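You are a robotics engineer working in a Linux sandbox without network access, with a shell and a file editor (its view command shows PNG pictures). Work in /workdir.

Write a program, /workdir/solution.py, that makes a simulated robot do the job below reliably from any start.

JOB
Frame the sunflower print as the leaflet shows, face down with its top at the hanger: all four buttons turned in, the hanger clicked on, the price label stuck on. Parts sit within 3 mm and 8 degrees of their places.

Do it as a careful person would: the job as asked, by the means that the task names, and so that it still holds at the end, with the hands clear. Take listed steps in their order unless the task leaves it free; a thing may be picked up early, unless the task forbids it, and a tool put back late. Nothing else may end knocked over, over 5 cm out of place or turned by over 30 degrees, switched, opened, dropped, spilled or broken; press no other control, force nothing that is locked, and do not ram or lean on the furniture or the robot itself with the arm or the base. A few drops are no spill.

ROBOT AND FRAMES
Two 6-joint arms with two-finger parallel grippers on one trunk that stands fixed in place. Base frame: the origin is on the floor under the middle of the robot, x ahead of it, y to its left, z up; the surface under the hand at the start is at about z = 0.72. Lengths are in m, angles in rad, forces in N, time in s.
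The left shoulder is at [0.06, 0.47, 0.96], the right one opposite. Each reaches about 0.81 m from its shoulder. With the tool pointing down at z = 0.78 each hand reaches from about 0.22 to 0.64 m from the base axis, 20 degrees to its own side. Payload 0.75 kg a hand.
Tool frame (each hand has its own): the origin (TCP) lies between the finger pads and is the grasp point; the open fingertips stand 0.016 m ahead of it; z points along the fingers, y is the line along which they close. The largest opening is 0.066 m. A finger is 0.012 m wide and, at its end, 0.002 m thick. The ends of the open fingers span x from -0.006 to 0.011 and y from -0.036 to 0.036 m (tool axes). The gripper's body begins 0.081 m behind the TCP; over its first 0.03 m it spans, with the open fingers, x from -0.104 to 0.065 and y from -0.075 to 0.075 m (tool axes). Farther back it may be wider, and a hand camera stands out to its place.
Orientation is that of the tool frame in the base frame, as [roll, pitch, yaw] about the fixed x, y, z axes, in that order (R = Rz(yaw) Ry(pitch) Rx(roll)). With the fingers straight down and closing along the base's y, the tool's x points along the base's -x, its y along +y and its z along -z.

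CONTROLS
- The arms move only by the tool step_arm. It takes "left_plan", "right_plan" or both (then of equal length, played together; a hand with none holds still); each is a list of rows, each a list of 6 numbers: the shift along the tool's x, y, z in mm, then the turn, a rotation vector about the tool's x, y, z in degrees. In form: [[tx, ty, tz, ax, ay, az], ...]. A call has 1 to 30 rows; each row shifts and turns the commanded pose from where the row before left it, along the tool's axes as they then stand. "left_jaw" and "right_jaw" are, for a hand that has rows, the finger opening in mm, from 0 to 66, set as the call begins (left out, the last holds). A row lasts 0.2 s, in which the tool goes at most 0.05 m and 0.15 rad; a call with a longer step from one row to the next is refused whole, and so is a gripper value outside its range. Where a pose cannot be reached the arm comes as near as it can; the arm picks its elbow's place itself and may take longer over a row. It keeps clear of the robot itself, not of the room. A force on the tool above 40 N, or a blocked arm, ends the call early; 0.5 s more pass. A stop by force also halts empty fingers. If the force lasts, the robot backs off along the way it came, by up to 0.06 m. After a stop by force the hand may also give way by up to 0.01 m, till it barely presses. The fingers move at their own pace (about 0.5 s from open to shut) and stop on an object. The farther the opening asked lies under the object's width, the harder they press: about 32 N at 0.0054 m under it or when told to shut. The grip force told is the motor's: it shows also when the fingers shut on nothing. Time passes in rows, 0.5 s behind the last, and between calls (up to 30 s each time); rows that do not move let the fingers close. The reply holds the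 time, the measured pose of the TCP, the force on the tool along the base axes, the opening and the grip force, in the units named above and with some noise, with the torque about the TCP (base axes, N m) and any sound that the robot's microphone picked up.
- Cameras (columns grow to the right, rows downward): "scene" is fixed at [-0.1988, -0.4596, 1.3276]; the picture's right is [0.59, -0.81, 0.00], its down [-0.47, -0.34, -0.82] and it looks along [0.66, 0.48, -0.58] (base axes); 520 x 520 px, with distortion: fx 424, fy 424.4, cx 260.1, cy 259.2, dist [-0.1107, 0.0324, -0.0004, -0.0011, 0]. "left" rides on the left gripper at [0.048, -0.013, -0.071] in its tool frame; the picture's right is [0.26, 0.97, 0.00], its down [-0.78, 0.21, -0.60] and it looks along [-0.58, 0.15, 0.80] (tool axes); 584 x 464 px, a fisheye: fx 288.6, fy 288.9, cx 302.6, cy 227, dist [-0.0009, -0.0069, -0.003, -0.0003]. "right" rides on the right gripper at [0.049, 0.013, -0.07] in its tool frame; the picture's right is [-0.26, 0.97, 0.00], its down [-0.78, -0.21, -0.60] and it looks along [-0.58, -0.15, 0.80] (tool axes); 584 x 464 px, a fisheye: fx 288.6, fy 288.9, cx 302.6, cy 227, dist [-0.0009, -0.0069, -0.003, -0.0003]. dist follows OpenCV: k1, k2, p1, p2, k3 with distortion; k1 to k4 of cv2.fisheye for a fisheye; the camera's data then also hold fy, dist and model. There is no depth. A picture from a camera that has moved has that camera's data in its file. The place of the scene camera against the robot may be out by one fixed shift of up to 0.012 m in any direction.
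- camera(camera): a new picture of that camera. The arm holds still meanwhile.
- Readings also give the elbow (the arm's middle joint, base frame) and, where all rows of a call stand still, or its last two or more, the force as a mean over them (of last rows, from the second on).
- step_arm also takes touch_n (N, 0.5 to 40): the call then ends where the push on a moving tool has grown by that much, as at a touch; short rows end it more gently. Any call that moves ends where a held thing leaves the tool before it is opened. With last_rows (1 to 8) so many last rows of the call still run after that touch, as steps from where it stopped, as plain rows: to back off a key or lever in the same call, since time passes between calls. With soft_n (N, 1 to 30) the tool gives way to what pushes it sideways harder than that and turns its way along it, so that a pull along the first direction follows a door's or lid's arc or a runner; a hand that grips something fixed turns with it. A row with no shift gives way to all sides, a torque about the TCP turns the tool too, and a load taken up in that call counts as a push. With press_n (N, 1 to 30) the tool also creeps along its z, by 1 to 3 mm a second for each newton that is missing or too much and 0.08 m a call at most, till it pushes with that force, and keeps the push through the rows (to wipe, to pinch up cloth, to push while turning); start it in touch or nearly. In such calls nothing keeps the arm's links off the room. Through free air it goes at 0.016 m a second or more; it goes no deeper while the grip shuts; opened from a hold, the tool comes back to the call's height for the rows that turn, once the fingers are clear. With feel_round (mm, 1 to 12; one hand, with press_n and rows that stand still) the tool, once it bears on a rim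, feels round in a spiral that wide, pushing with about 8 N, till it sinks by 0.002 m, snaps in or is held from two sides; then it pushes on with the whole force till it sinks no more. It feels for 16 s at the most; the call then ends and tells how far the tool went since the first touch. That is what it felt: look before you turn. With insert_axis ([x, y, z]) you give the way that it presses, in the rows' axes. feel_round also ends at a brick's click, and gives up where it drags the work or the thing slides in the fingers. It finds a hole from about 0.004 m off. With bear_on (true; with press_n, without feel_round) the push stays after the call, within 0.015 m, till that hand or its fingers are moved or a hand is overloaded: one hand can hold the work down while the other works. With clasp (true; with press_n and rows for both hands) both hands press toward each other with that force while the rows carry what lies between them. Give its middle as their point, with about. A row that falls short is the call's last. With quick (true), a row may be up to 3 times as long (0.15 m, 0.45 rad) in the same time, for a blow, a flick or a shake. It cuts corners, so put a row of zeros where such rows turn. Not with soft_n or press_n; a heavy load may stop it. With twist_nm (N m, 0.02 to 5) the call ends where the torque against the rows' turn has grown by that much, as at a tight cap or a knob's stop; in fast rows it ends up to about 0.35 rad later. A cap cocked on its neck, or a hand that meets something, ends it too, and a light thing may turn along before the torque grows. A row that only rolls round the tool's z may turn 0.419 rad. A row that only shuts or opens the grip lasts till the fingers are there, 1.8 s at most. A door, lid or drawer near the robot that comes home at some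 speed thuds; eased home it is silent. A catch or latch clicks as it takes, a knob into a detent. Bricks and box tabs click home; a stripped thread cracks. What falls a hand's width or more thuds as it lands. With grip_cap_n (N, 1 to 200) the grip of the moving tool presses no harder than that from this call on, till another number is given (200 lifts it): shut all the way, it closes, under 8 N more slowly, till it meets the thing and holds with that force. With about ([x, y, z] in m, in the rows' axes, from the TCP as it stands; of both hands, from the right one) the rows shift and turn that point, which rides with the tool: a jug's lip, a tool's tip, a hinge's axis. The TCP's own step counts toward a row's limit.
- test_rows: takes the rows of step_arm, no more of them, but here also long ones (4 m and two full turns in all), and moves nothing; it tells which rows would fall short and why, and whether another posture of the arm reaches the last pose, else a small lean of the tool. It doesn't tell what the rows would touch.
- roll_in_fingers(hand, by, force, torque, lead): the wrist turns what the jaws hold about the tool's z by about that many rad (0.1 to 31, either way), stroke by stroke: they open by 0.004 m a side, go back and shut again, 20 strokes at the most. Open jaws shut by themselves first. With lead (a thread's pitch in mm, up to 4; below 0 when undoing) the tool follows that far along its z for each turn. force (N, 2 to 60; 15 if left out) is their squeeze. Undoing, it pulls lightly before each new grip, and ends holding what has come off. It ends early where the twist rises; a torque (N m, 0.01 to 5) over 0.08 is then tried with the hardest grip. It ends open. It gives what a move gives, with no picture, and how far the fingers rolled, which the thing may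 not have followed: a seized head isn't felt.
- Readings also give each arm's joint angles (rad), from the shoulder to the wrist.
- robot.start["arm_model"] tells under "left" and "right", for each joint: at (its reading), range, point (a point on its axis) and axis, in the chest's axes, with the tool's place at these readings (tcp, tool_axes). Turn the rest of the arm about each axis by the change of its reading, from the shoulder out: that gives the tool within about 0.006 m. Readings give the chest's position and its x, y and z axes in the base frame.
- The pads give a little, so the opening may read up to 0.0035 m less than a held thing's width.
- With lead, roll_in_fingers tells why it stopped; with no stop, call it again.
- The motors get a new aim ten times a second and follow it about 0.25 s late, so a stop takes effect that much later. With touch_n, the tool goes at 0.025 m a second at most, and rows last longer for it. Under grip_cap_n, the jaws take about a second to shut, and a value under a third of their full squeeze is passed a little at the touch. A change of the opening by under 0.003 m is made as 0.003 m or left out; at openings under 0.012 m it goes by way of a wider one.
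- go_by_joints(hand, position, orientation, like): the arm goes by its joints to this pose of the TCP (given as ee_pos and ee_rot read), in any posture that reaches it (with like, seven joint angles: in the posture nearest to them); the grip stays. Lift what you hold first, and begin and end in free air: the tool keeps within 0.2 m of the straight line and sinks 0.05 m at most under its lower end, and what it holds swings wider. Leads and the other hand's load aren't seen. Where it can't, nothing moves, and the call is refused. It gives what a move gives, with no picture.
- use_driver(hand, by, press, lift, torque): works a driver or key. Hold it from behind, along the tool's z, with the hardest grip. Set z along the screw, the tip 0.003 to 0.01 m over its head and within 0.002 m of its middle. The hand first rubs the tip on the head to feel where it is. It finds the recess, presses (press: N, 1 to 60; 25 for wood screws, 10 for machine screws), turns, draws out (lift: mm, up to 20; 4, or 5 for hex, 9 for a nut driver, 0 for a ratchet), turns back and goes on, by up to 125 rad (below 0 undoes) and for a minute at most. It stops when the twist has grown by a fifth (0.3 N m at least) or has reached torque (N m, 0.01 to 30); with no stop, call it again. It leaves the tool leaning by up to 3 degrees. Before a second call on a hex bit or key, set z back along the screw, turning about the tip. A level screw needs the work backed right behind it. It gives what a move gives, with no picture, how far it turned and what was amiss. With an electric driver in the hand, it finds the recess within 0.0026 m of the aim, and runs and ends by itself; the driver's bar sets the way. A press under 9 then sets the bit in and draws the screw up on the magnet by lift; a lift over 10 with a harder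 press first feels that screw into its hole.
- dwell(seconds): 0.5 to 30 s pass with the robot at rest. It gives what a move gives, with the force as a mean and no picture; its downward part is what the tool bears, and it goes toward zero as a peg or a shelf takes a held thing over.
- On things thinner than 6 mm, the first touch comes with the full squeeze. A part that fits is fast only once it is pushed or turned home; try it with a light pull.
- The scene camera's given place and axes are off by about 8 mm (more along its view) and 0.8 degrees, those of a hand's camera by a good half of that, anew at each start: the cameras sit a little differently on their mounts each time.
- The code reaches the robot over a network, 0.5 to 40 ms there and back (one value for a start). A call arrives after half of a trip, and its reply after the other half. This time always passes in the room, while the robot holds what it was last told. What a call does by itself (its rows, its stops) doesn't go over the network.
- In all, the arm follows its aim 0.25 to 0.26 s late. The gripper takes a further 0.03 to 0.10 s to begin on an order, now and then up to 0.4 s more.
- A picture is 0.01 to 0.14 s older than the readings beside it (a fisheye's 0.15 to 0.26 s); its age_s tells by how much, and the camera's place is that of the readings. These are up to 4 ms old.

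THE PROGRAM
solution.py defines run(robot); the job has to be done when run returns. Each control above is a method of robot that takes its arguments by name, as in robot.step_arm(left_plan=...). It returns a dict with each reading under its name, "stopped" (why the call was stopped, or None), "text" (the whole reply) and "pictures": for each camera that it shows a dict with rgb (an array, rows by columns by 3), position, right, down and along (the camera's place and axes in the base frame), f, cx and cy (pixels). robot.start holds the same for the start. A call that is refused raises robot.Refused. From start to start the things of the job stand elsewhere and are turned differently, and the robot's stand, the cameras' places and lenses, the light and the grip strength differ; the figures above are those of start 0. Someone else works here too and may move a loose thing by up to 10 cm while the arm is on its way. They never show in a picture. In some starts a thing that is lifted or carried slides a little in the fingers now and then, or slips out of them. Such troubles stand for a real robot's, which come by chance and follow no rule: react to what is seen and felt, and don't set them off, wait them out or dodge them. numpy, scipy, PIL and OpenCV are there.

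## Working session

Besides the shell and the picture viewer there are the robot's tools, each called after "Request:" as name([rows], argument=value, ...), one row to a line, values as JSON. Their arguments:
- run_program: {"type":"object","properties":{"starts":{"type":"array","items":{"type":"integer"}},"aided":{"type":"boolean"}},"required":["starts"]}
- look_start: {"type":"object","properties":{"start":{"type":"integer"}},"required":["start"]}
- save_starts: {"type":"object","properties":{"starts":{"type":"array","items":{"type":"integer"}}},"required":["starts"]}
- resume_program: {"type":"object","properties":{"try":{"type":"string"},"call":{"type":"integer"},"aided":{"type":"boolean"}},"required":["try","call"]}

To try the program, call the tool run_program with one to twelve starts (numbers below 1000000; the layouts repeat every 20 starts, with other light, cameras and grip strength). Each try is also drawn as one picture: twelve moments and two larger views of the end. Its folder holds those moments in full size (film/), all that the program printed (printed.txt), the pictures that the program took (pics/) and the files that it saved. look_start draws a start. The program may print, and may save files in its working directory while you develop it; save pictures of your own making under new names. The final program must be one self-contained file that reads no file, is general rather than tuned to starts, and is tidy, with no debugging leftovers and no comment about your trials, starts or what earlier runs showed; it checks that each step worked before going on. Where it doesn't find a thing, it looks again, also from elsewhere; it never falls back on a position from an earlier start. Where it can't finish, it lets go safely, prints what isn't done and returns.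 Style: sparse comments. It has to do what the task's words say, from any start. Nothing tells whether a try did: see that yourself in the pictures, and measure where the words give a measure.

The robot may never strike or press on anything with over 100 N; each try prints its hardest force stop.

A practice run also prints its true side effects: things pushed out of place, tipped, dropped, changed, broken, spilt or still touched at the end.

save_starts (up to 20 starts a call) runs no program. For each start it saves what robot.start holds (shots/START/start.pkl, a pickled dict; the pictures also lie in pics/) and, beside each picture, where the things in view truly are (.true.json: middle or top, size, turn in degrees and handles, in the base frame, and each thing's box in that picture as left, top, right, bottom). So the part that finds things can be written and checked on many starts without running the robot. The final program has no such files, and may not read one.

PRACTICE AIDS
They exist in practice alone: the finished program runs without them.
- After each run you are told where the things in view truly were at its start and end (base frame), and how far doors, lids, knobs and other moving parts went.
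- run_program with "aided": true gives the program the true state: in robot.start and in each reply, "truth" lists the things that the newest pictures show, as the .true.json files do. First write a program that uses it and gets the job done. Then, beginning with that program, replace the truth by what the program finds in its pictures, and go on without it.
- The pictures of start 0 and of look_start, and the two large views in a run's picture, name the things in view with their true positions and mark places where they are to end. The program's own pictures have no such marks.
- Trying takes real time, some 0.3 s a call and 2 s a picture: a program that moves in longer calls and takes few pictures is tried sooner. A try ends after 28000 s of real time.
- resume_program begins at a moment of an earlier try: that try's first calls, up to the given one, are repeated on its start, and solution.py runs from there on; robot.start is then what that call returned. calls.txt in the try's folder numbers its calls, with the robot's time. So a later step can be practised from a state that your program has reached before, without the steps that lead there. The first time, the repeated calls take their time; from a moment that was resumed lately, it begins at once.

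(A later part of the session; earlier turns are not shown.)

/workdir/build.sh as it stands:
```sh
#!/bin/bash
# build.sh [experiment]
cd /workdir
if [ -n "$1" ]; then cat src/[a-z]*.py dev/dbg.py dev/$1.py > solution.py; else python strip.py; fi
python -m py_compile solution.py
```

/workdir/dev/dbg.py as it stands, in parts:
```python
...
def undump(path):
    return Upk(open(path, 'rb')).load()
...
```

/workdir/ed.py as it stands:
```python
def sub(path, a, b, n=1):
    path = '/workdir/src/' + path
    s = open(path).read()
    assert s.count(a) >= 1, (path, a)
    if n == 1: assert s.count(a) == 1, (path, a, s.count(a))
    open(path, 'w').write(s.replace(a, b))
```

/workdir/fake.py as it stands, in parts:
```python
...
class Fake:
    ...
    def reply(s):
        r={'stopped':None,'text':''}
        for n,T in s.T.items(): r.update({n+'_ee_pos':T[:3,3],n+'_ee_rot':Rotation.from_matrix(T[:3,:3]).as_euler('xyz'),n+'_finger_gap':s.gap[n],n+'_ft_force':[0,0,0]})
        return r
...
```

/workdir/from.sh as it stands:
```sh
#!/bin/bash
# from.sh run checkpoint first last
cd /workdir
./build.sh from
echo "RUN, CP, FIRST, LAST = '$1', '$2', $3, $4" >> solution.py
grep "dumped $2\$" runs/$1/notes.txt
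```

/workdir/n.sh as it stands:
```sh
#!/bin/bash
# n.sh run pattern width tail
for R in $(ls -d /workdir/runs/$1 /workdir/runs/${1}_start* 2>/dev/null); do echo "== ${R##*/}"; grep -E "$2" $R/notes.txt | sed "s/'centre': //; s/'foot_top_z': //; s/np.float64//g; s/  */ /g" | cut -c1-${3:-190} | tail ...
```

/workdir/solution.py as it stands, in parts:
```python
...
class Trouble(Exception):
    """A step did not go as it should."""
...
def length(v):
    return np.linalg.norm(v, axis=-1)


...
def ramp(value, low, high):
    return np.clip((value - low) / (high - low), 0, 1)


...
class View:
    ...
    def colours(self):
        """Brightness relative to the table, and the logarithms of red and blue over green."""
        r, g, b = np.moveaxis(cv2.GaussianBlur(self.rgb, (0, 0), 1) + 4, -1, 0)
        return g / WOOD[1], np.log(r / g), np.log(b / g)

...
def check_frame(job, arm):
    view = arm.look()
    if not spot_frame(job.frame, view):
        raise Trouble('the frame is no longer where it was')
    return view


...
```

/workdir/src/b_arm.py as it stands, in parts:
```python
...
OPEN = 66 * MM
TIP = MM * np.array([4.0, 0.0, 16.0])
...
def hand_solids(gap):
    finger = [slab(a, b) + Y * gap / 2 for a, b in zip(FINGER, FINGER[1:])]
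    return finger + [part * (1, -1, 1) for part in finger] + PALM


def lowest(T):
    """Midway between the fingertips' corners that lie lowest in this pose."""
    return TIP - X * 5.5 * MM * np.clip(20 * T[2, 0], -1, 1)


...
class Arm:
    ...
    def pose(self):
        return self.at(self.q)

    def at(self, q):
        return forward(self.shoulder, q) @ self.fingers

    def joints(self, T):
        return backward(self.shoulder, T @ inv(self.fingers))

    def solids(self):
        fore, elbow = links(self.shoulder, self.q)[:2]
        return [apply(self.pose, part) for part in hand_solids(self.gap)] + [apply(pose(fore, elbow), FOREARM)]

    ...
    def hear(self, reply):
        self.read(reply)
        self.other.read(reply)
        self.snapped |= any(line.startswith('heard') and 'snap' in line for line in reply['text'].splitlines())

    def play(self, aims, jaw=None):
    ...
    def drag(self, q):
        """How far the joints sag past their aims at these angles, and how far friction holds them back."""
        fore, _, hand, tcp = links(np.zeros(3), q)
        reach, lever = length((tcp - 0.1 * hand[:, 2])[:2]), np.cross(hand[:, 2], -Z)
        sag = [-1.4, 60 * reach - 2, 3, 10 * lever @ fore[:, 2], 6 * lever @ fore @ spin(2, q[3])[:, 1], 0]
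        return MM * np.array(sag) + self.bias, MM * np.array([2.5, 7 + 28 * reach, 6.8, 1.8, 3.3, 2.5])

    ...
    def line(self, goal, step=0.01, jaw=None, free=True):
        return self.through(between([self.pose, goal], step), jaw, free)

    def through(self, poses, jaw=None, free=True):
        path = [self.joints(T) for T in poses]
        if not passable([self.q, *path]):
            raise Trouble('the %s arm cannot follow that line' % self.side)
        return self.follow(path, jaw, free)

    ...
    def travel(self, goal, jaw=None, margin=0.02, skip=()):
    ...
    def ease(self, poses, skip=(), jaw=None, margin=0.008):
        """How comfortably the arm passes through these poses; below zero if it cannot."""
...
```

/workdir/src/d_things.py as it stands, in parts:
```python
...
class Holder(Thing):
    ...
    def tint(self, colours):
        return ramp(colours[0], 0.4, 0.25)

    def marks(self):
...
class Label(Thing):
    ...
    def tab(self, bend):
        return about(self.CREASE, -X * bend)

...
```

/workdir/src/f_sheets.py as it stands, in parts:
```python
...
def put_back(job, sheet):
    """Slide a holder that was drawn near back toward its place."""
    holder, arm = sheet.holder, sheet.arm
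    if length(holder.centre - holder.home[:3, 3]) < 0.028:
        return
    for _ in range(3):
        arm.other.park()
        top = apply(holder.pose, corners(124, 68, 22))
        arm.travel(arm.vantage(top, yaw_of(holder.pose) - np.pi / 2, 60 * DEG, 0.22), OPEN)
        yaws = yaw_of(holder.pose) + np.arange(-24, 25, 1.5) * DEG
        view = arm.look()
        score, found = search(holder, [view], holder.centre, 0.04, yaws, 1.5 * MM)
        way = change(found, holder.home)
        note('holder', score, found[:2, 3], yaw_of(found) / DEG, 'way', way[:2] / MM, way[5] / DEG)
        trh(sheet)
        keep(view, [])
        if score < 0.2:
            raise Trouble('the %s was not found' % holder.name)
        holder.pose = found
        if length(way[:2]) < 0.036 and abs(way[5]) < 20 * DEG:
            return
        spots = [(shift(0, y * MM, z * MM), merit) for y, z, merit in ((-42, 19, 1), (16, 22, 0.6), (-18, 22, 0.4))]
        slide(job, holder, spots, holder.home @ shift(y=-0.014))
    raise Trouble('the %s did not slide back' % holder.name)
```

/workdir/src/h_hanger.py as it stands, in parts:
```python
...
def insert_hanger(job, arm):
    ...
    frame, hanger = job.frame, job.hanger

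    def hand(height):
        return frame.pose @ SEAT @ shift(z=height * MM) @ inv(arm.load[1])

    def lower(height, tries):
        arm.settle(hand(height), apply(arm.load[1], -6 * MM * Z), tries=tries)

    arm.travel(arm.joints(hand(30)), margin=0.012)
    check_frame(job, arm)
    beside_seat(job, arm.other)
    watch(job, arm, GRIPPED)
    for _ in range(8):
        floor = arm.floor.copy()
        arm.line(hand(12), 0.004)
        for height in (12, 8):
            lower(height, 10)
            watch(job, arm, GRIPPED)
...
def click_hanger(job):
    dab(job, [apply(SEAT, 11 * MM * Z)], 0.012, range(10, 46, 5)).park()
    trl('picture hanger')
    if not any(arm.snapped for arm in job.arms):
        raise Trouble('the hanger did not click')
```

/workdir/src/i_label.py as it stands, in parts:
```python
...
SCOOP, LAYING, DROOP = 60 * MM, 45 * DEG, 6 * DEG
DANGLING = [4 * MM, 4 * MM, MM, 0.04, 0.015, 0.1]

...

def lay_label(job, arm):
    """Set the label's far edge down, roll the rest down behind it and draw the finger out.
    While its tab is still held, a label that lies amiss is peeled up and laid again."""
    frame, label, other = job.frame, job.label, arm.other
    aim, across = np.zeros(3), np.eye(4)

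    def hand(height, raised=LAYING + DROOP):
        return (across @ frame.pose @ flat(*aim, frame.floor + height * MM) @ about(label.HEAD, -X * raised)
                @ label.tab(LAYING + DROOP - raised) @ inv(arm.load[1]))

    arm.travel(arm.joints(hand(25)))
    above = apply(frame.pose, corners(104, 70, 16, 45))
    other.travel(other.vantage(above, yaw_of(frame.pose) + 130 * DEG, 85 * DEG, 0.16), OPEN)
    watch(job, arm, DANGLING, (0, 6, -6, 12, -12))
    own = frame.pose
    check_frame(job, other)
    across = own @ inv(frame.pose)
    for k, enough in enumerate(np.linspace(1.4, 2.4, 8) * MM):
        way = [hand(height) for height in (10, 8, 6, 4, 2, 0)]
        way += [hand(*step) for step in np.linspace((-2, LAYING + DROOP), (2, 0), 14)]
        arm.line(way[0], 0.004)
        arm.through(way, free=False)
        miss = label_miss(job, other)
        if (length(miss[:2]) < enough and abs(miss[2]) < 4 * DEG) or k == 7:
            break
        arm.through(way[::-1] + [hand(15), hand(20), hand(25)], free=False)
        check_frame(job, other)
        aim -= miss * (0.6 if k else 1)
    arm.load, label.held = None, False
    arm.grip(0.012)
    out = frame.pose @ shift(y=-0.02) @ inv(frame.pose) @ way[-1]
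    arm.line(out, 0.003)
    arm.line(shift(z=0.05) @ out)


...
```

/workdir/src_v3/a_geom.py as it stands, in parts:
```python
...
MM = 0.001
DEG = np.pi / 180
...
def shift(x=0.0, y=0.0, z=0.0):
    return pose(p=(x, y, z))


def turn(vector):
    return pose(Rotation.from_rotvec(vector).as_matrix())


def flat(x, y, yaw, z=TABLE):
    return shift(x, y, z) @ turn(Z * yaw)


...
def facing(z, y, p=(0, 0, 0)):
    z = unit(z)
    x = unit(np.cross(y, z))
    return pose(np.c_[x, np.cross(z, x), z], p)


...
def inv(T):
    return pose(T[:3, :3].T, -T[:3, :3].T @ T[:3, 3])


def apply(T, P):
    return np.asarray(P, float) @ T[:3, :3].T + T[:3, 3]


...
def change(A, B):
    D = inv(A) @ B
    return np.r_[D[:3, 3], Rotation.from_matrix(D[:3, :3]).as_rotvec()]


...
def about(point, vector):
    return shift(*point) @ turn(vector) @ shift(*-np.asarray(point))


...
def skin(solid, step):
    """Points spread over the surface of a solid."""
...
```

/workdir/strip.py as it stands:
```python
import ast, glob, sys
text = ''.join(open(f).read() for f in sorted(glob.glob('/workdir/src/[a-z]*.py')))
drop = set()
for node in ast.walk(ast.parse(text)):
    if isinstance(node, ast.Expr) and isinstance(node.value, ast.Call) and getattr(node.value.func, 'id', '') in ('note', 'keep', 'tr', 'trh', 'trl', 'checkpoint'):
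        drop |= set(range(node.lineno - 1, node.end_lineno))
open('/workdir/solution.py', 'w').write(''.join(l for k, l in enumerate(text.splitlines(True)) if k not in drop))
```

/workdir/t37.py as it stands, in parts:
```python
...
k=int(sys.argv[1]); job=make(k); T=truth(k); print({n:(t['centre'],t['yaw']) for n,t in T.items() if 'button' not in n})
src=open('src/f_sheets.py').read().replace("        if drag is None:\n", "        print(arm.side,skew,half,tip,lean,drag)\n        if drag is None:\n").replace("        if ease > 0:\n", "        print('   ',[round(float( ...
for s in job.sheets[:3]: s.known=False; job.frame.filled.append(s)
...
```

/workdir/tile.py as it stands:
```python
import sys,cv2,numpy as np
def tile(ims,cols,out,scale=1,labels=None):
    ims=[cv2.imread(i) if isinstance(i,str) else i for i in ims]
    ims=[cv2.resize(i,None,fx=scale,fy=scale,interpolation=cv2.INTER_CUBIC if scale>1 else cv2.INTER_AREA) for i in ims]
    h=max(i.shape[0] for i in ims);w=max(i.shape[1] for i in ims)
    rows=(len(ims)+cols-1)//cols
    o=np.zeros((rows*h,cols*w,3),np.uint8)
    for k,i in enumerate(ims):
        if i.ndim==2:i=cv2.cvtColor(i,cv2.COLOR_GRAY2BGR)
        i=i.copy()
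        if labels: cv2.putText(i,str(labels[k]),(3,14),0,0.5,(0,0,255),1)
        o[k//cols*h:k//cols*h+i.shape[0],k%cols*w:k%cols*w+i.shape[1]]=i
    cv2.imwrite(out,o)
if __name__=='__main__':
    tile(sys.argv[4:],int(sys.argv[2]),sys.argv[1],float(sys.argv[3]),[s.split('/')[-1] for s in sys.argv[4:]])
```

```bash
cd /workdir && cat > t45.py <<'EOF'
from lib import *
job,_,_=undump('/workdir/runs/062_start113/label_taken.pkl')
frame,label,arm,other=job.frame,job.label,job.right,job.left
def hand(height, raised=LAYING + DROOP):
    return (frame.pose @ flat(0,0,0, frame.floor + height * MM) @ about(label.HEAD, -X * raised) @ label.tab(LAYING + DROOP - raised) @ inv(arm.load[1]))
for fp in (flat(0.48,-0.005,-90*DEG),flat(0.5,-0.02,-105*DEG),flat(0.5,0.01,-75*DEG)):
  frame.pose=fp; print('frame',fp[:2,3])
  way=[hand(2,0),hand(0,0.4),hand(0),hand(25)]
  trees=[cKDTree(np.concatenate([apply(T,skin(p,0.005)) for p in hand_solids(0)]+[apply(T@arm.load[1],skin(label.solids[0],0.005))])) for T in way]
  for name,axis in (('X',X),('-X',-X),('Y',Y),('-Y',-Y)):
    row=[]
    for lean in (20,30,40,50):
        touch=frame.pose@shift(0,54*MM,frame.floor)@turn(-Y*lean*DEG)@facing(-Z,axis); touch=touch@shift(*-lowest(touch))
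        P=np.concatenate([apply(h@touch,skin(p,0.005)) for p in hand_solids(0) for h in (np.eye(4),shift(z=0.03))])
        row.append('%d: e%.2f d%.0f'%(lean,other.ease([shift(z=0.03)@touch,touch],[frame],0,margin=0),min(t.query(P)[0].min() for t in trees)/MM))
    print('  ',name,row)
EOF
python t45.py
```

```text
frame [ 0.48  -0.005]
   X ['20: e-1.00 d0', '30: e-1.00 d1', '40: e-1.00 d1', '50: e-1.00 d1']
   -X ['20: e-1.00 d2', '30: e-1.00 d3', '40: e-1.00 d5', '50: e-1.00 d5']
   Y ['20: e-1.00 d1', '30: e-1.00 d1', '40: e-1.00 d2', '50: e-1.00 d2']
   -Y ['20: e-1.00 d1', '30: e-1.00 d1', '40: e-1.00 d2', '50: e-1.00 d2']
frame [ 0.5  -0.02]
   X ['20: e-1.00 d0', '30: e-1.00 d1', '40: e-1.00 d1', '50: e-1.00 d1']
   -X ['20: e-1.00 d2', '30: e-1.00 d3', '40: e-1.00 d5', '50: e-1.00 d5']
   Y ['20: e-1.00 d1', '30: e-1.00 d1', '40: e-1.00 d2', '50: e-1.00 d2']
   -Y ['20: e-1.00 d1', '30: e-1.00 d1', '40: e-1.00 d2', '50: e-1.00 d2']
frame [0.5  0.01]
   X ['20: e-1.00 d0', '30: e0.23 d1', '40: e0.29 d1', '50: e-1.00 d1']
   -X ['20: e-1.00 d2', '30: e-1.00 d3', '40: e0.26 d5', '50: e0.27 d5']
   Y ['20: e-1.00 d1', '30: e-1.00 d1', '40: e0.28 d2', '50: e0.31 d2']
   -Y ['20: e-1.00 d1', '30: e0.23 d1', '40: e0.29 d2', '50: e-0.00 d2']
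```

```bash
cd /workdir && cat > t45.py <<'EOF'
from lib import *
job,_,_=undump('/workdir/runs/062_start113/label_taken.pkl')
frame,label,arm,other=job.frame,job.label,job.right,job.left
def hand(height, raised=LAYING + DROOP):
    return (frame.pose @ flat(0,0,0, frame.floor + height * MM) @ about(label.HEAD, -X * raised) @ label.tab(LAYING + DROOP - raised) @ inv(arm.load[1]))
print(change(frame.pose,hand(0))[:3],inv(frame.pose)[:3,:3]@hand(0)[:3,:3])
res={}
for fp in (flat(0.48,-0.005,-90*DEG),flat(0.495,-0.015,-100*DEG),flat(0.495,0.005,-80*DEG),flat(0.45,0.0,-90*DEG)):
  frame.pose=fp
  way=[hand(2,0),hand(0,0.4),hand(0),hand(25)]
  trees=[cKDTree(np.concatenate([apply(T,skin(p,0.008)) for p in hand_solids(0)]+[apply(T@arm.load[1],skin(label.solids[0],0.005))])) for T in way]
  for spot,(name,axis),lean,az in itertools.product(((-40,40,0),(-60,40,1.3),(-60,65,1.3)),(('X',X),('-X',-X),('Y',Y),('-Y',-Y)),(40,50,60),(-15,0,15,30)):
        touch=frame.pose@shift(spot[0]*MM,spot[1]*MM,frame.floor+spot[2]*MM)@turn(Z*az*DEG)@turn(-Y*lean*DEG)@facing(-Z,axis); touch=touch@shift(*-lowest(touch))
        e=other.ease([shift(z=0.03)@touch,touch],[frame],0,margin=0)
        d=-1
        if e>0:
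            P=np.concatenate([apply(h@touch,skin(p,0.008)) for p in hand_solids(0) for h in (np.eye(4),shift(z=0.03))]); d=min(t.query(P)[0].min() for t in trees)/MM
        res.setdefault((spot[:2],name,lean,az),[]).append((round(float(e),2),round(d)))
for k,v in res.items():
    if sum(e>0 and d>8 for e,d in v)>=3: print(k,v)
EOF
python t45.py
```

```text
[-0.004  -0.0159  0.0755] [[ 1.      0.     -0.    ]
 [-0.     -0.7071  0.7071]
 [ 0.     -0.7071 -0.7071]]
((-40, 40), '-X', 40, 0) [(0.28, 14), (-1.0, -1), (0.36, 14), (0.38, 14)]
((-40, 40), '-X', 40, 15) [(0.38, 11), (0.2, 11), (0.36, 11), (0.44, 11)]
((-40, 40), '-X', 50, 0) [(0.27, 14), (-1.0, -1), (0.34, 14), (0.35, 14)]
((-40, 40), '-X', 50, 15) [(0.37, 11), (0.2, 11), (0.36, 11), (0.44, 11)]
((-40, 40), 'Y', 50, 0) [(0.31, 10), (-1.0, -1), (0.38, 10), (0.39, 10)]
((-40, 40), 'Y', 60, 0) [(0.2, 12), (-1.0, -1), (0.28, 12), (0.28, 12)]
((-60, 40), 'X', 50, 0) [(0.34, 9), (-1.0, -1), (0.41, 9), (0.42, 9)]
((-60, 40), '-X', 40, 0) [(0.34, 31), (-1.0, -1), (0.42, 31), (0.43, 31)]
((-60, 40), '-X', 40, 15) [(0.43, 16), (0.19, 16), (0.37, 16), (0.46, 16)]
((-60, 40), '-X', 50, 0) [(0.32, 34), (-1.0, -1), (0.4, 34), (0.4, 34)]
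((-60, 40), '-X', 50, 15) [(0.42, 16), (0.18, 16), (0.4, 16), (0.48, 16)]
((-60, 40), 'Y', 40, -15) [(0.25, 27), (-1.0, -1), (0.36, 27), (0.36, 27)]
((-60, 40), 'Y', 40, 0) [(0.37, 19), (-1.0, -1), (0.45, 19), (0.46, 19)]
((-60, 40), 'Y', 50, 0) [(0.36, 21), (-1.0, -1), (0.44, 21), (0.44, 21)]
((-60, 40), 'Y', 60, 0) [(0.25, 30), (-1.0, -1), (0.33, 30), (0.32, 30)]
((-60, 40), 'Y', 60, 15) [(0.35, 13), (0.2, 13), (0.4, 13), (0.4, 13)]
((-60, 40), '-Y', 40, -15) [(0.24, 27), (-1.0, -1), (0.35, 27), (0.36, 27)]
((-60, 40), '-Y', 40, 0) [(0.38, 19), (-1.0, -1), (0.45, 19), (0.46, 19)]
((-60, 65), 'X', 50, 0) [(0.26, 25), (-1.0, -1), (0.32, 25), (0.36, 25)]
((-60, 65), '-X', 40, 0) [(0.12, 40), (-1.0, -1), (0.35, 40), (0.37, 40)]
((-60, 65), '-X', 40, 15) [(0.37, 39), (-1.0, -1), (0.42, 39), (0.45, 39)]
((-60, 65), '-X', 40, 30) [(0.34, 17), (0.24, 17), (-1.0, -1), (0.27, 17)]
((-60, 65), '-X', 50, 0) [(0.05, 40), (-1.0, -1), (0.33, 40), (0.34, 40)]
((-60, 65), '-X', 50, 15) [(0.36, 40), (-1.0, -1), (0.43, 40), (0.43, 40)]
((-60, 65), '-X', 50, 30) [(0.32, 17), (0.24, 17), (-1.0, -1), (0.31, 17)]
((-60, 65), 'Y', 40, 0) [(0.29, 37), (-1.0, -1), (0.39, 37), (0.4, 37)]
((-60, 65), 'Y', 40, 15) [(0.39, 27), (-1.0, -1), (0.45, 27), (0.48, 27)]
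((-60, 65), 'Y', 40, 30) [(0.37, 13), (0.3, 13), (-1.0, -1), (0.3, 13)]
((-60, 65), 'Y', 50, 0) [(0.29, 39), (-1.0, -1), (0.39, 39), (0.38, 39)]
((-60, 65), 'Y', 50, 15) [(0.4, 27), (-1.0, -1), (0.44, 27), (0.47, 27)]
((-60, 65), 'Y', 50, 30) [(0.33, 12), (0.32, 12), (-1.0, -1), (0.31, 12)]
((-60, 65), 'Y', 60, 0) [(0.18, 41), (-1.0, -1), (0.28, 41), (0.27, 41)]
((-60, 65), 'Y', 60, 15) [(0.29, 30), (-1.0, -1), (0.36, 30), (0.36, 30)]
((-60, 65), 'Y', 60, 30) [(0.36, 9), (0.24, 9), (0.34, 9), (0.42, 9)]
((-60, 65), '-Y', 40, 0) [(0.3, 38), (-1.0, -1), (0.39, 38), (0.4, 38)]
((-60, 65), '-Y', 40, 15) [(0.4, 27), (-1.0, -1), (0.43, 27), (0.48, 27)]
((-60, 65), '-Y', 40, 30) [(0.35, 13), (0.31, 13), (-1.0, -1), (0.28, 13)]
```

```bash
cd /workdir && python - <<'EOF'
from ed import sub
sub('i_label.py', '''def lay_label(job, arm):
''', '''def peel_back(job, arm, way):
    """Lift the label again by its tab, while the other hand leaves its post to hold the frame down."""
    other, post = arm.other, arm.other.q
    touch = turn(Z * 13 * DEG) @ turn(-Y * 45 * DEG) @ facing(-Z, -X)
    above, down = (job.frame.pose @ shift(-0.052, 0.04, z) @ touch @ shift(*-lowest(touch)) for z in (0.045, 0.006))
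    other.travel(other.joints(above), 0, 0.005)
    other.line(down, 0.005, free=False)
    arm.through(way, free=False)
    other.line(above)
    other.travel(post, OPEN, 0.005)
    check_frame(job, other)


def lay_label(job, arm):
''')
sub('i_label.py', "aim, across = np.zeros(3), np.eye(4)", "aim, across = -0.8 * MM * X, np.eye(4)")
sub('i_label.py', '''    for k, enough in enumerate(np.linspace(1.4, 2.4, 8) * MM):
''', '''    for enough in NEAR_ENOUGH:
''')
sub('i_label.py', '''        if (length(miss[:2]) < enough and abs(miss[2]) < 4 * DEG) or k == 7:
            break
        arm.through(way[::-1] + [hand(15), hand(20), hand(25)], free=False)
        check_frame(job, other)
        aim -= miss * (0.6 if k else 1)
''', '''        if length(miss[:2]) < enough and abs(miss[2]) < 5 * DEG:
            break
        peel_back(job, arm, way[::-1] + [hand(15), hand(20), hand(25)])
        aim -= miss * (1 if length(miss[:2]) > 4 * MM else 0.6)
    else:
        raise Trouble('the label did not come to lie in its place')
''')
sub('i_label.py', "DANGLING = ", "NEAR_ENOUGH = MM * np.linspace(2.0, 2.6, 5)\nDANGLING = ")
sub('d_things.py', "        return ramp(colours[0], 0.4, 0.25)\n", "        return ramp(colours[0] / cv2.morphologyEx(colours[0], cv2.MORPH_CLOSE, np.ones((11, 11))), 0.7, 0.4)\n")
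sub('f_sheets.py', "holder.centre, 0.04, yaws", "holder.centre, 0.035, yaws")
sub('f_sheets.py', "if score < 0.2:", "if score < 0.3:")
sub('b_arm.py', '''        self.snapped |= any(line.startswith('heard') and 'snap' in line for line in reply['text'].splitlines())
''', '''        if any(line.startswith('heard') and 'snap' in line for line in reply['text'].splitlines()):
            self.snapped = self.other.snapped = True
''')
sub('h_hanger.py', '''    if not any(arm.snapped for arm in job.arms):''', '''    if not job.left.snapped:''')
sub('h_hanger.py', '''    arm.travel(arm.joints(hand(30)), margin=0.012)
''', '''    arm.snapped = arm.other.snapped = False
    arm.travel(arm.joints(hand(30)), margin=0.012)
''')
EOF
./from.sh 062_start113 label_taken 20 21; echo "NEAR_ENOUGH = MM*np.array([0,0,0,2,2.3,2.6])" >> solution.py
```

```text
[447 882s] dumped label_taken
```

Request:
resume_program(try="062_start113", call=447, aided=true)

```text
start 113: the program ran to its end; ended at 1093 s after 96 calls; force stops 1, the hardest at 41 N; side effects: none; picture: runs/063_start113/film.png
truly, at the start (base frame, m): picture frame middle [0.389, -0.052, 0.728], turned -92.0 degrees; glass pane middle [0.464, 0.325, 0.802], turned -95.0 degrees; window mat middle [0.522, -0.262, 0.802], turned -108.0 degrees; sunflower print middle [0.587, 0.413, 0.802], turned -66.0 degrees; backing board middle [0.68, -0.269, 0.802], turned -79.0 degrees; price label middle [0.297, -0.309, 0.795], turned -60.0 degrees; picture hanger middle [0.408, 0.113, 0.725], turned -156.0 degrees; label feeder middle [0.337, -0.286, 0.757], turned -60.0 degrees; left turn button middle [0.393, 0.009, 0.741], turned to 0.0 degrees (shut 0.0, open 90.0); top turn button middle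 [0.301, -0.101, 0.741], turned to 0.0 degrees (shut 0.0, open 90.0); sheet holder middle [0.521, -0.261, 0.731], turned -108.0 degrees; right turn button middle [0.385, -0.112, 0.741], turned to 0.0 degrees (shut 0.0, open 90.0); bottom turn button middle [0.475, -0.035, 0.741], turned to 0.0 degrees (shut 0.0, open 90.0); hanger block middle [0.34, 0.34, 0.729], turned -90.0 degrees; sheet holder middle [0.68, -0.269, 0.731], turned -79.0 degrees
truly, at the end (base frame, m): picture frame middle [0.481, -0.007, 0.728], turned -89.0 degrees; sunflower print middle [0.48, -0.007, 0.731], turned -89.0 degrees; backing board middle [0.481, -0.007, 0.733], turned -89.0 degrees; price label middle [0.481, -0.006, 0.735], turned -89.0 degrees; picture hanger middle [0.389, -0.009, 0.738], turned 91.0 degrees; label feeder middle [0.337, -0.286, 0.757], turned -60.0 degrees; hanger block middle [0.34, 0.34, 0.729], turned -90.0 degrees; sheet holder middle [0.465, 0.326, 0.731], turned -96.0 degrees; sheet holder middle [0.522, -0.261, 0.731], turned -108.0 degrees; sheet holder middle [0.588, 0.414, 0.731], turned -66.0 degrees; top turn button middle [0.406, -0.051, 0.741], turned to 90.0 degrees (shut 0.0, open 90.0); right turn button middle [0.471, -0.058, 0.741], turned to 87.5 degrees (shut 0.0, open 90.0)
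truly, parts that move: left turn button turns from 0 (shut) to 90 (open) degrees: 0 at the start, 0 to 90 on the way, 90 at the end; top turn button turns from 0 (shut) to 90 (open) degrees: 0 at the start, 0 to 90 on the way, 90 at the end; right turn button turns from 0 (shut) to 90 (open) degrees: 0 at the start, 0 to 87.5 on the way, 87.5 at the end; bottom turn button turns from 0 (shut) to 90 (open) degrees: 0 at the start, 0 to 90 on the way, 90 at the end
```

```bash
cd /workdir && ./n.sh 063 '.' 160 | grep -v 'settle\|moved price\|dab'
```

```text
== 063_start113
[452 897s] watch [0.96 1. ] [-0.9 1. 1.3 41.9 -8.9 3. ] at [-2. 15.3 68.4] frame [486.5 -6.7 720.5] -88.152
[452 897s] true in frame price label [-1.7 15. 67. ] 1.000 49 [0.759, 0.815] [0.482, -0.007, 0.728] -89.000
[453 897s] frame 0.904 [0.79, 0.79] [487.2104 -5.083 719.6431] -88.193
[456 905s] frame 0.939 [0.76, 0.76] [487.2299 -5.239 719.8118] -88.226
[456 905s] label miss 1.000 [-0.1832 0.3516] -0.131
[456 905s] true in frame price label [ 0.1 4. 25. ] 0.000 3 [0.735, 0.756] [0.482, -0.007, 0.728] -89.000
[462 927s] frame 0.886 [0.8, 0.8] [488.5177 -5.5893 720.0076] -88.173
[465 934s] frame 0.935 [0.63, 0.63] [487.1698 -5.1659 719.694 ] -88.267
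[465 934s] label miss 1.000 [3.1474 0.7152] -0.251
[465 934s] true in frame price label [ 3.1 4.9 24. ] 0.000 0 [0.735, 0.754] [0.482, -0.007, 0.728] -89.000
[471 956s] frame 0.891 [0.7, 0.69] [485.5239 -6.0727 719.8187] -88.309
[474 962s] frame 0.940 [0.76, 0.76] [485.7996 -4.7856 719.3725] -88.028
[474 962s] label miss 1.000 [-0.6868 -0.5227] -0.008
[474 962s] true in frame price label [-0.9 3. 25. ] 0.000 4 [0.735, 0.754] [0.481, -0.007, 0.728] -89.000
[480 984s] frame 0.899 [0.77, 0.77] [485.8475 -4.6641 719.5873] -88.011
[483 991s] frame 0.941 [0.73, 0.73] [485.8489 -4.8048 719.5454] -88.130
[483 991s] label miss 1.000 [-0.6934 -0.1863] -0.144
[483 991s] true in frame price label [-0.9 4. 24. ] 0.000 0 [0.735, 0.754] [0.481, -0.007, 0.728] -89.000
[486 997s] dumped step20
[486 997s] best spot to press 0.071
[489 1008s] frame 0.943 [0.62, 0.62] [485.8949 -7.0065 720.3452] -88.132
[541 1085s] frame 0.930 [0.67, 0.66] [487.1418 -7.0117 719.4845] -88.140
[541 1085s] label miss 1.000 [-0.7014 0.1391] -0.218
[541 1085s] true in frame price label [-1. 0. 15.] 0.000 0 [0.735, 0.735] [0.481, -0.007, 0.728] -89.000
[543 1093s] dumped step21
[543 1093s] END
[543 1093s] dumped kept
[543 1093s] dumped lags
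```

```bash
cd /workdir && cat > t46.py <<'EOF'
from lib import *
job,_,_=undump('/workdir/runs/063_start113/step20.pkl')
L=undump('/workdir/runs/063_start113/lags.pkl'); arm=job.right; F=job.frame.pose
for side,q0,aims,q,f in L[:26]:
    if side=='right':
        sag=arm.drag(q)[0]
        print(len(aims),'start',(apply(inv(F)@arm.at(q0),TIP)/MM).round(1),'goal',(apply(inv(F)@arm.at(aims[-1]+sag),TIP)/MM).round(1),'end',(apply(inv(F)@arm.at(q),TIP)/MM).round(1),((q-aims[-1]-sag)/MM).round(1))
EOF
python t46.py
```

```text
41 start [ 293.6 -184.8  166.2] goal [ 1.1 -3.3 91.1] end [ 1.1 -3.5 89.4] [ 0.1  4.9 -5.3  4.5  3.3 -9. ]
6 start [ 1.  -3.6 89.7] goal [ 2.2 -4.7 77.4] end [ 2.  -5.5 75. ] [ 1.1  4.1 -0.8  0.8 -0.5 -3.2]
22 start [ 2.  -5.5 75. ] goal [  1.9 -23.1  30.9] end [  1.3 -22.6  30.5] [ -0.2   5.3 -10.9   8.1   6.2 -11.4]
25 start [  0.6 -22.3  31.8] goal [ 2.5 -4.1 92.9] end [ 0.8 -5.  93.4] [ 2.7 -0.4 -0.4 -0.9 -1.8 -2.4]
7 start [ 0.2 -4.5 94.7] goal [ 2.7 -3.3 78. ] end [ 1.  -3.9 78.3] [ 1.7  1.3 -4.3  3.7  0.1 -4.2]
22 start [ 1.  -3.9 78.3] goal [  3.2 -22.   30.4] end [  4.9 -22.6  28.8] [-1.1 -0.1  3.8  3.9  1.  -6. ]
25 start [  4.6 -22.   29.7] goal [ 3.1 -4.3 91.8] end [ 2.  -4.6 91.4] [ 0.9  0.4  1.  -1.2 -4.4 -2.2]
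7 start [ 1.8 -4.2 92.7] goal [ 2.  -6.6 77. ] end [ 2.2 -6.4 76.2] [-1.5  0.1  1.2  2.5 -3.4  0.2]
22 start [ 2.2 -6.4 76.2] goal [  1.7 -25.5  30. ] end [  0.5 -24.7  29.2] [-1.9  3.3 -6.2  6.1 -4.3 -9.9]
25 start [  1.  -24.6  29.4] goal [ 0.5 -6.2 91.3] end [ 0.5 -6.  91. ] [-0.5  0.7 -0.4 -0.  -0.7  1.8]
6 start [ 0.9 -6.4 91.1] goal [ 0.6 -5.9 76.5] end [ 1.1 -5.9 75.8] [-0.   2.7 -3.6  2.1  5.1 -3.8]
22 start [ 1.1 -5.9 75.8] goal [  0.2 -24.8  29.8] end [  0.3 -24.6  29.1] [-0.5  3.6 -6.   5.1  4.1 -4.9]
3 start [  0.3 -24.6  29.1] goal [  0.4 -24.7  29.6] end [  0.1 -24.2  29.5] [-0.5  1.8 -3.3  1.5  0.7 -1.7]
```

```bash
cd /workdir && ./from.sh 062_start115 step12 13 13
```

```text
[229 476s] dumped step12
```

Request:
resume_program(try="062_start115", call=229, aided=true)

```text
start 115: the program ran to its end; ended at 508 s after 13 calls; force stops 0; side effects: none; picture: runs/064_start115/film.png
truly, at the start (base frame, m): picture frame middle [0.494, 0.07, 0.728], turned -51.0 degrees; glass pane middle [0.469, 0.365, 0.802], turned -91.0 degrees; window mat middle [0.546, -0.289, 0.802], turned -70.0 degrees; sunflower print middle [0.574, 0.339, 0.802], turned -86.0 degrees; backing board middle [0.68, -0.171, 0.802], turned -59.0 degrees; picture hanger middle [0.322, 0.352, 0.725], turned 114.0 degrees; left turn button middle [0.458, 0.119, 0.741], turned to 0.0 degrees (shut 0.0, open 90.0); hanger block middle [0.39, 0.34, 0.729], turned -90.0 degrees; bottom turn button middle [0.549, 0.14, 0.741], turned to 0.0 degrees (shut 0.0, open 90.0); sheet holder middle [0.47, 0.365, 0.731], turned -91.0 degrees; right turn button middle [0.531, 0.022, 0.741], turned to 0.0 degrees (shut 0.0, open 90.0); top turn button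 middle [0.46, -0.024, 0.741], turned to 0.0 degrees (shut 0.0, open 90.0); sheet holder middle [0.576, 0.339, 0.731], turned -86.0 degrees
truly, at the end (base frame, m): picture frame middle [0.416, -0.001, 0.728], turned -91.0 degrees; backing board middle [0.416, 0.0, 0.733], turned -91.0 degrees; price label middle [0.326, -0.27, 0.795], turned -111.0 degrees; picture hanger middle [0.322, 0.352, 0.725], turned 114.0 degrees; sheet holder middle [0.663, -0.18, 0.731], turned -59.0 degrees; sheet holder middle [0.544, -0.29, 0.731], turned -68.0 degrees; label feeder middle [0.368, -0.286, 0.757], turned -111.0 degrees; hanger block middle [0.39, 0.34, 0.729], turned -90.0 degrees; right turn button middle [0.413, -0.062, 0.741], turned to 0.0 degrees (shut 0.0, open 90.0); bottom turn button middle [0.502, 0.018, 0.741], turned to 0.0 degrees (shut 0.0, open 90.0); sheet holder middle [0.468, 0.365, 0.731], turned -90.0 degrees; top turn button middle [0.33, -0.052, 0.741], turned to 0.0 degrees (shut 0.0, open 90.0); sheet holder middle [0.576, 0.339, 0.731], turned -86.0 degrees; left turn button middle [0.419, 0.06, 0.741], turned to 0.0 degrees (shut 0.0, open 90.0); framing leaflet middle [0.816, 0.148, 0.853], turned -86.0 degrees
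truly, parts that move: left turn button turns from 0 (shut) to 90 (open) degrees: 0 at the start, 0 to 0 on the way, 0 at the end; bottom turn button turns from 0 (shut) to 90 (open) degrees: 0 at the start, 0 to 0 on the way, 0 at the end; right turn button turns from 0 (shut) to 90 (open) degrees: 0 at the start, 0 to 0 on the way, 0 at the end; top turn button turns from 0 (shut) to 90 (open) degrees: 0 at the start, 0 to 0 on the way, 0 at the end
```

```bash
cd /workdir && ./n.sh 064 '.' 160 | grep -v 'settle\|moved price\|dab'
```

```text
== 064_start115
[232 487s] holder 0.763 [ 0.5923 -0.2234] -56.997 way [ -0.8819 106.15 ] 0.000
[232 487s] holder [0.59, -0.228, 0.731] -58.000 0
[232 487s] best holder of the backing board 0.075
[239 501s] moved sheet holder17 [0.676, -0.174, 0.74] -58.0 -> [0.664, -0.18, 0.731] -59.0 tilt 0
[242 508s] holder 0.766 [ 0.6661 -0.1739] -58.497 way [-0.0778 17.3369] 1.500
[242 508s] holder [0.663, -0.18, 0.731] -59.000 0
[242 508s] dumped step13
[242 508s] END
[242 508s] dumped kept
[242 508s] dumped lags
```

```bash
cd /workdir && ./build.sh full
```

```text
(no output)
```

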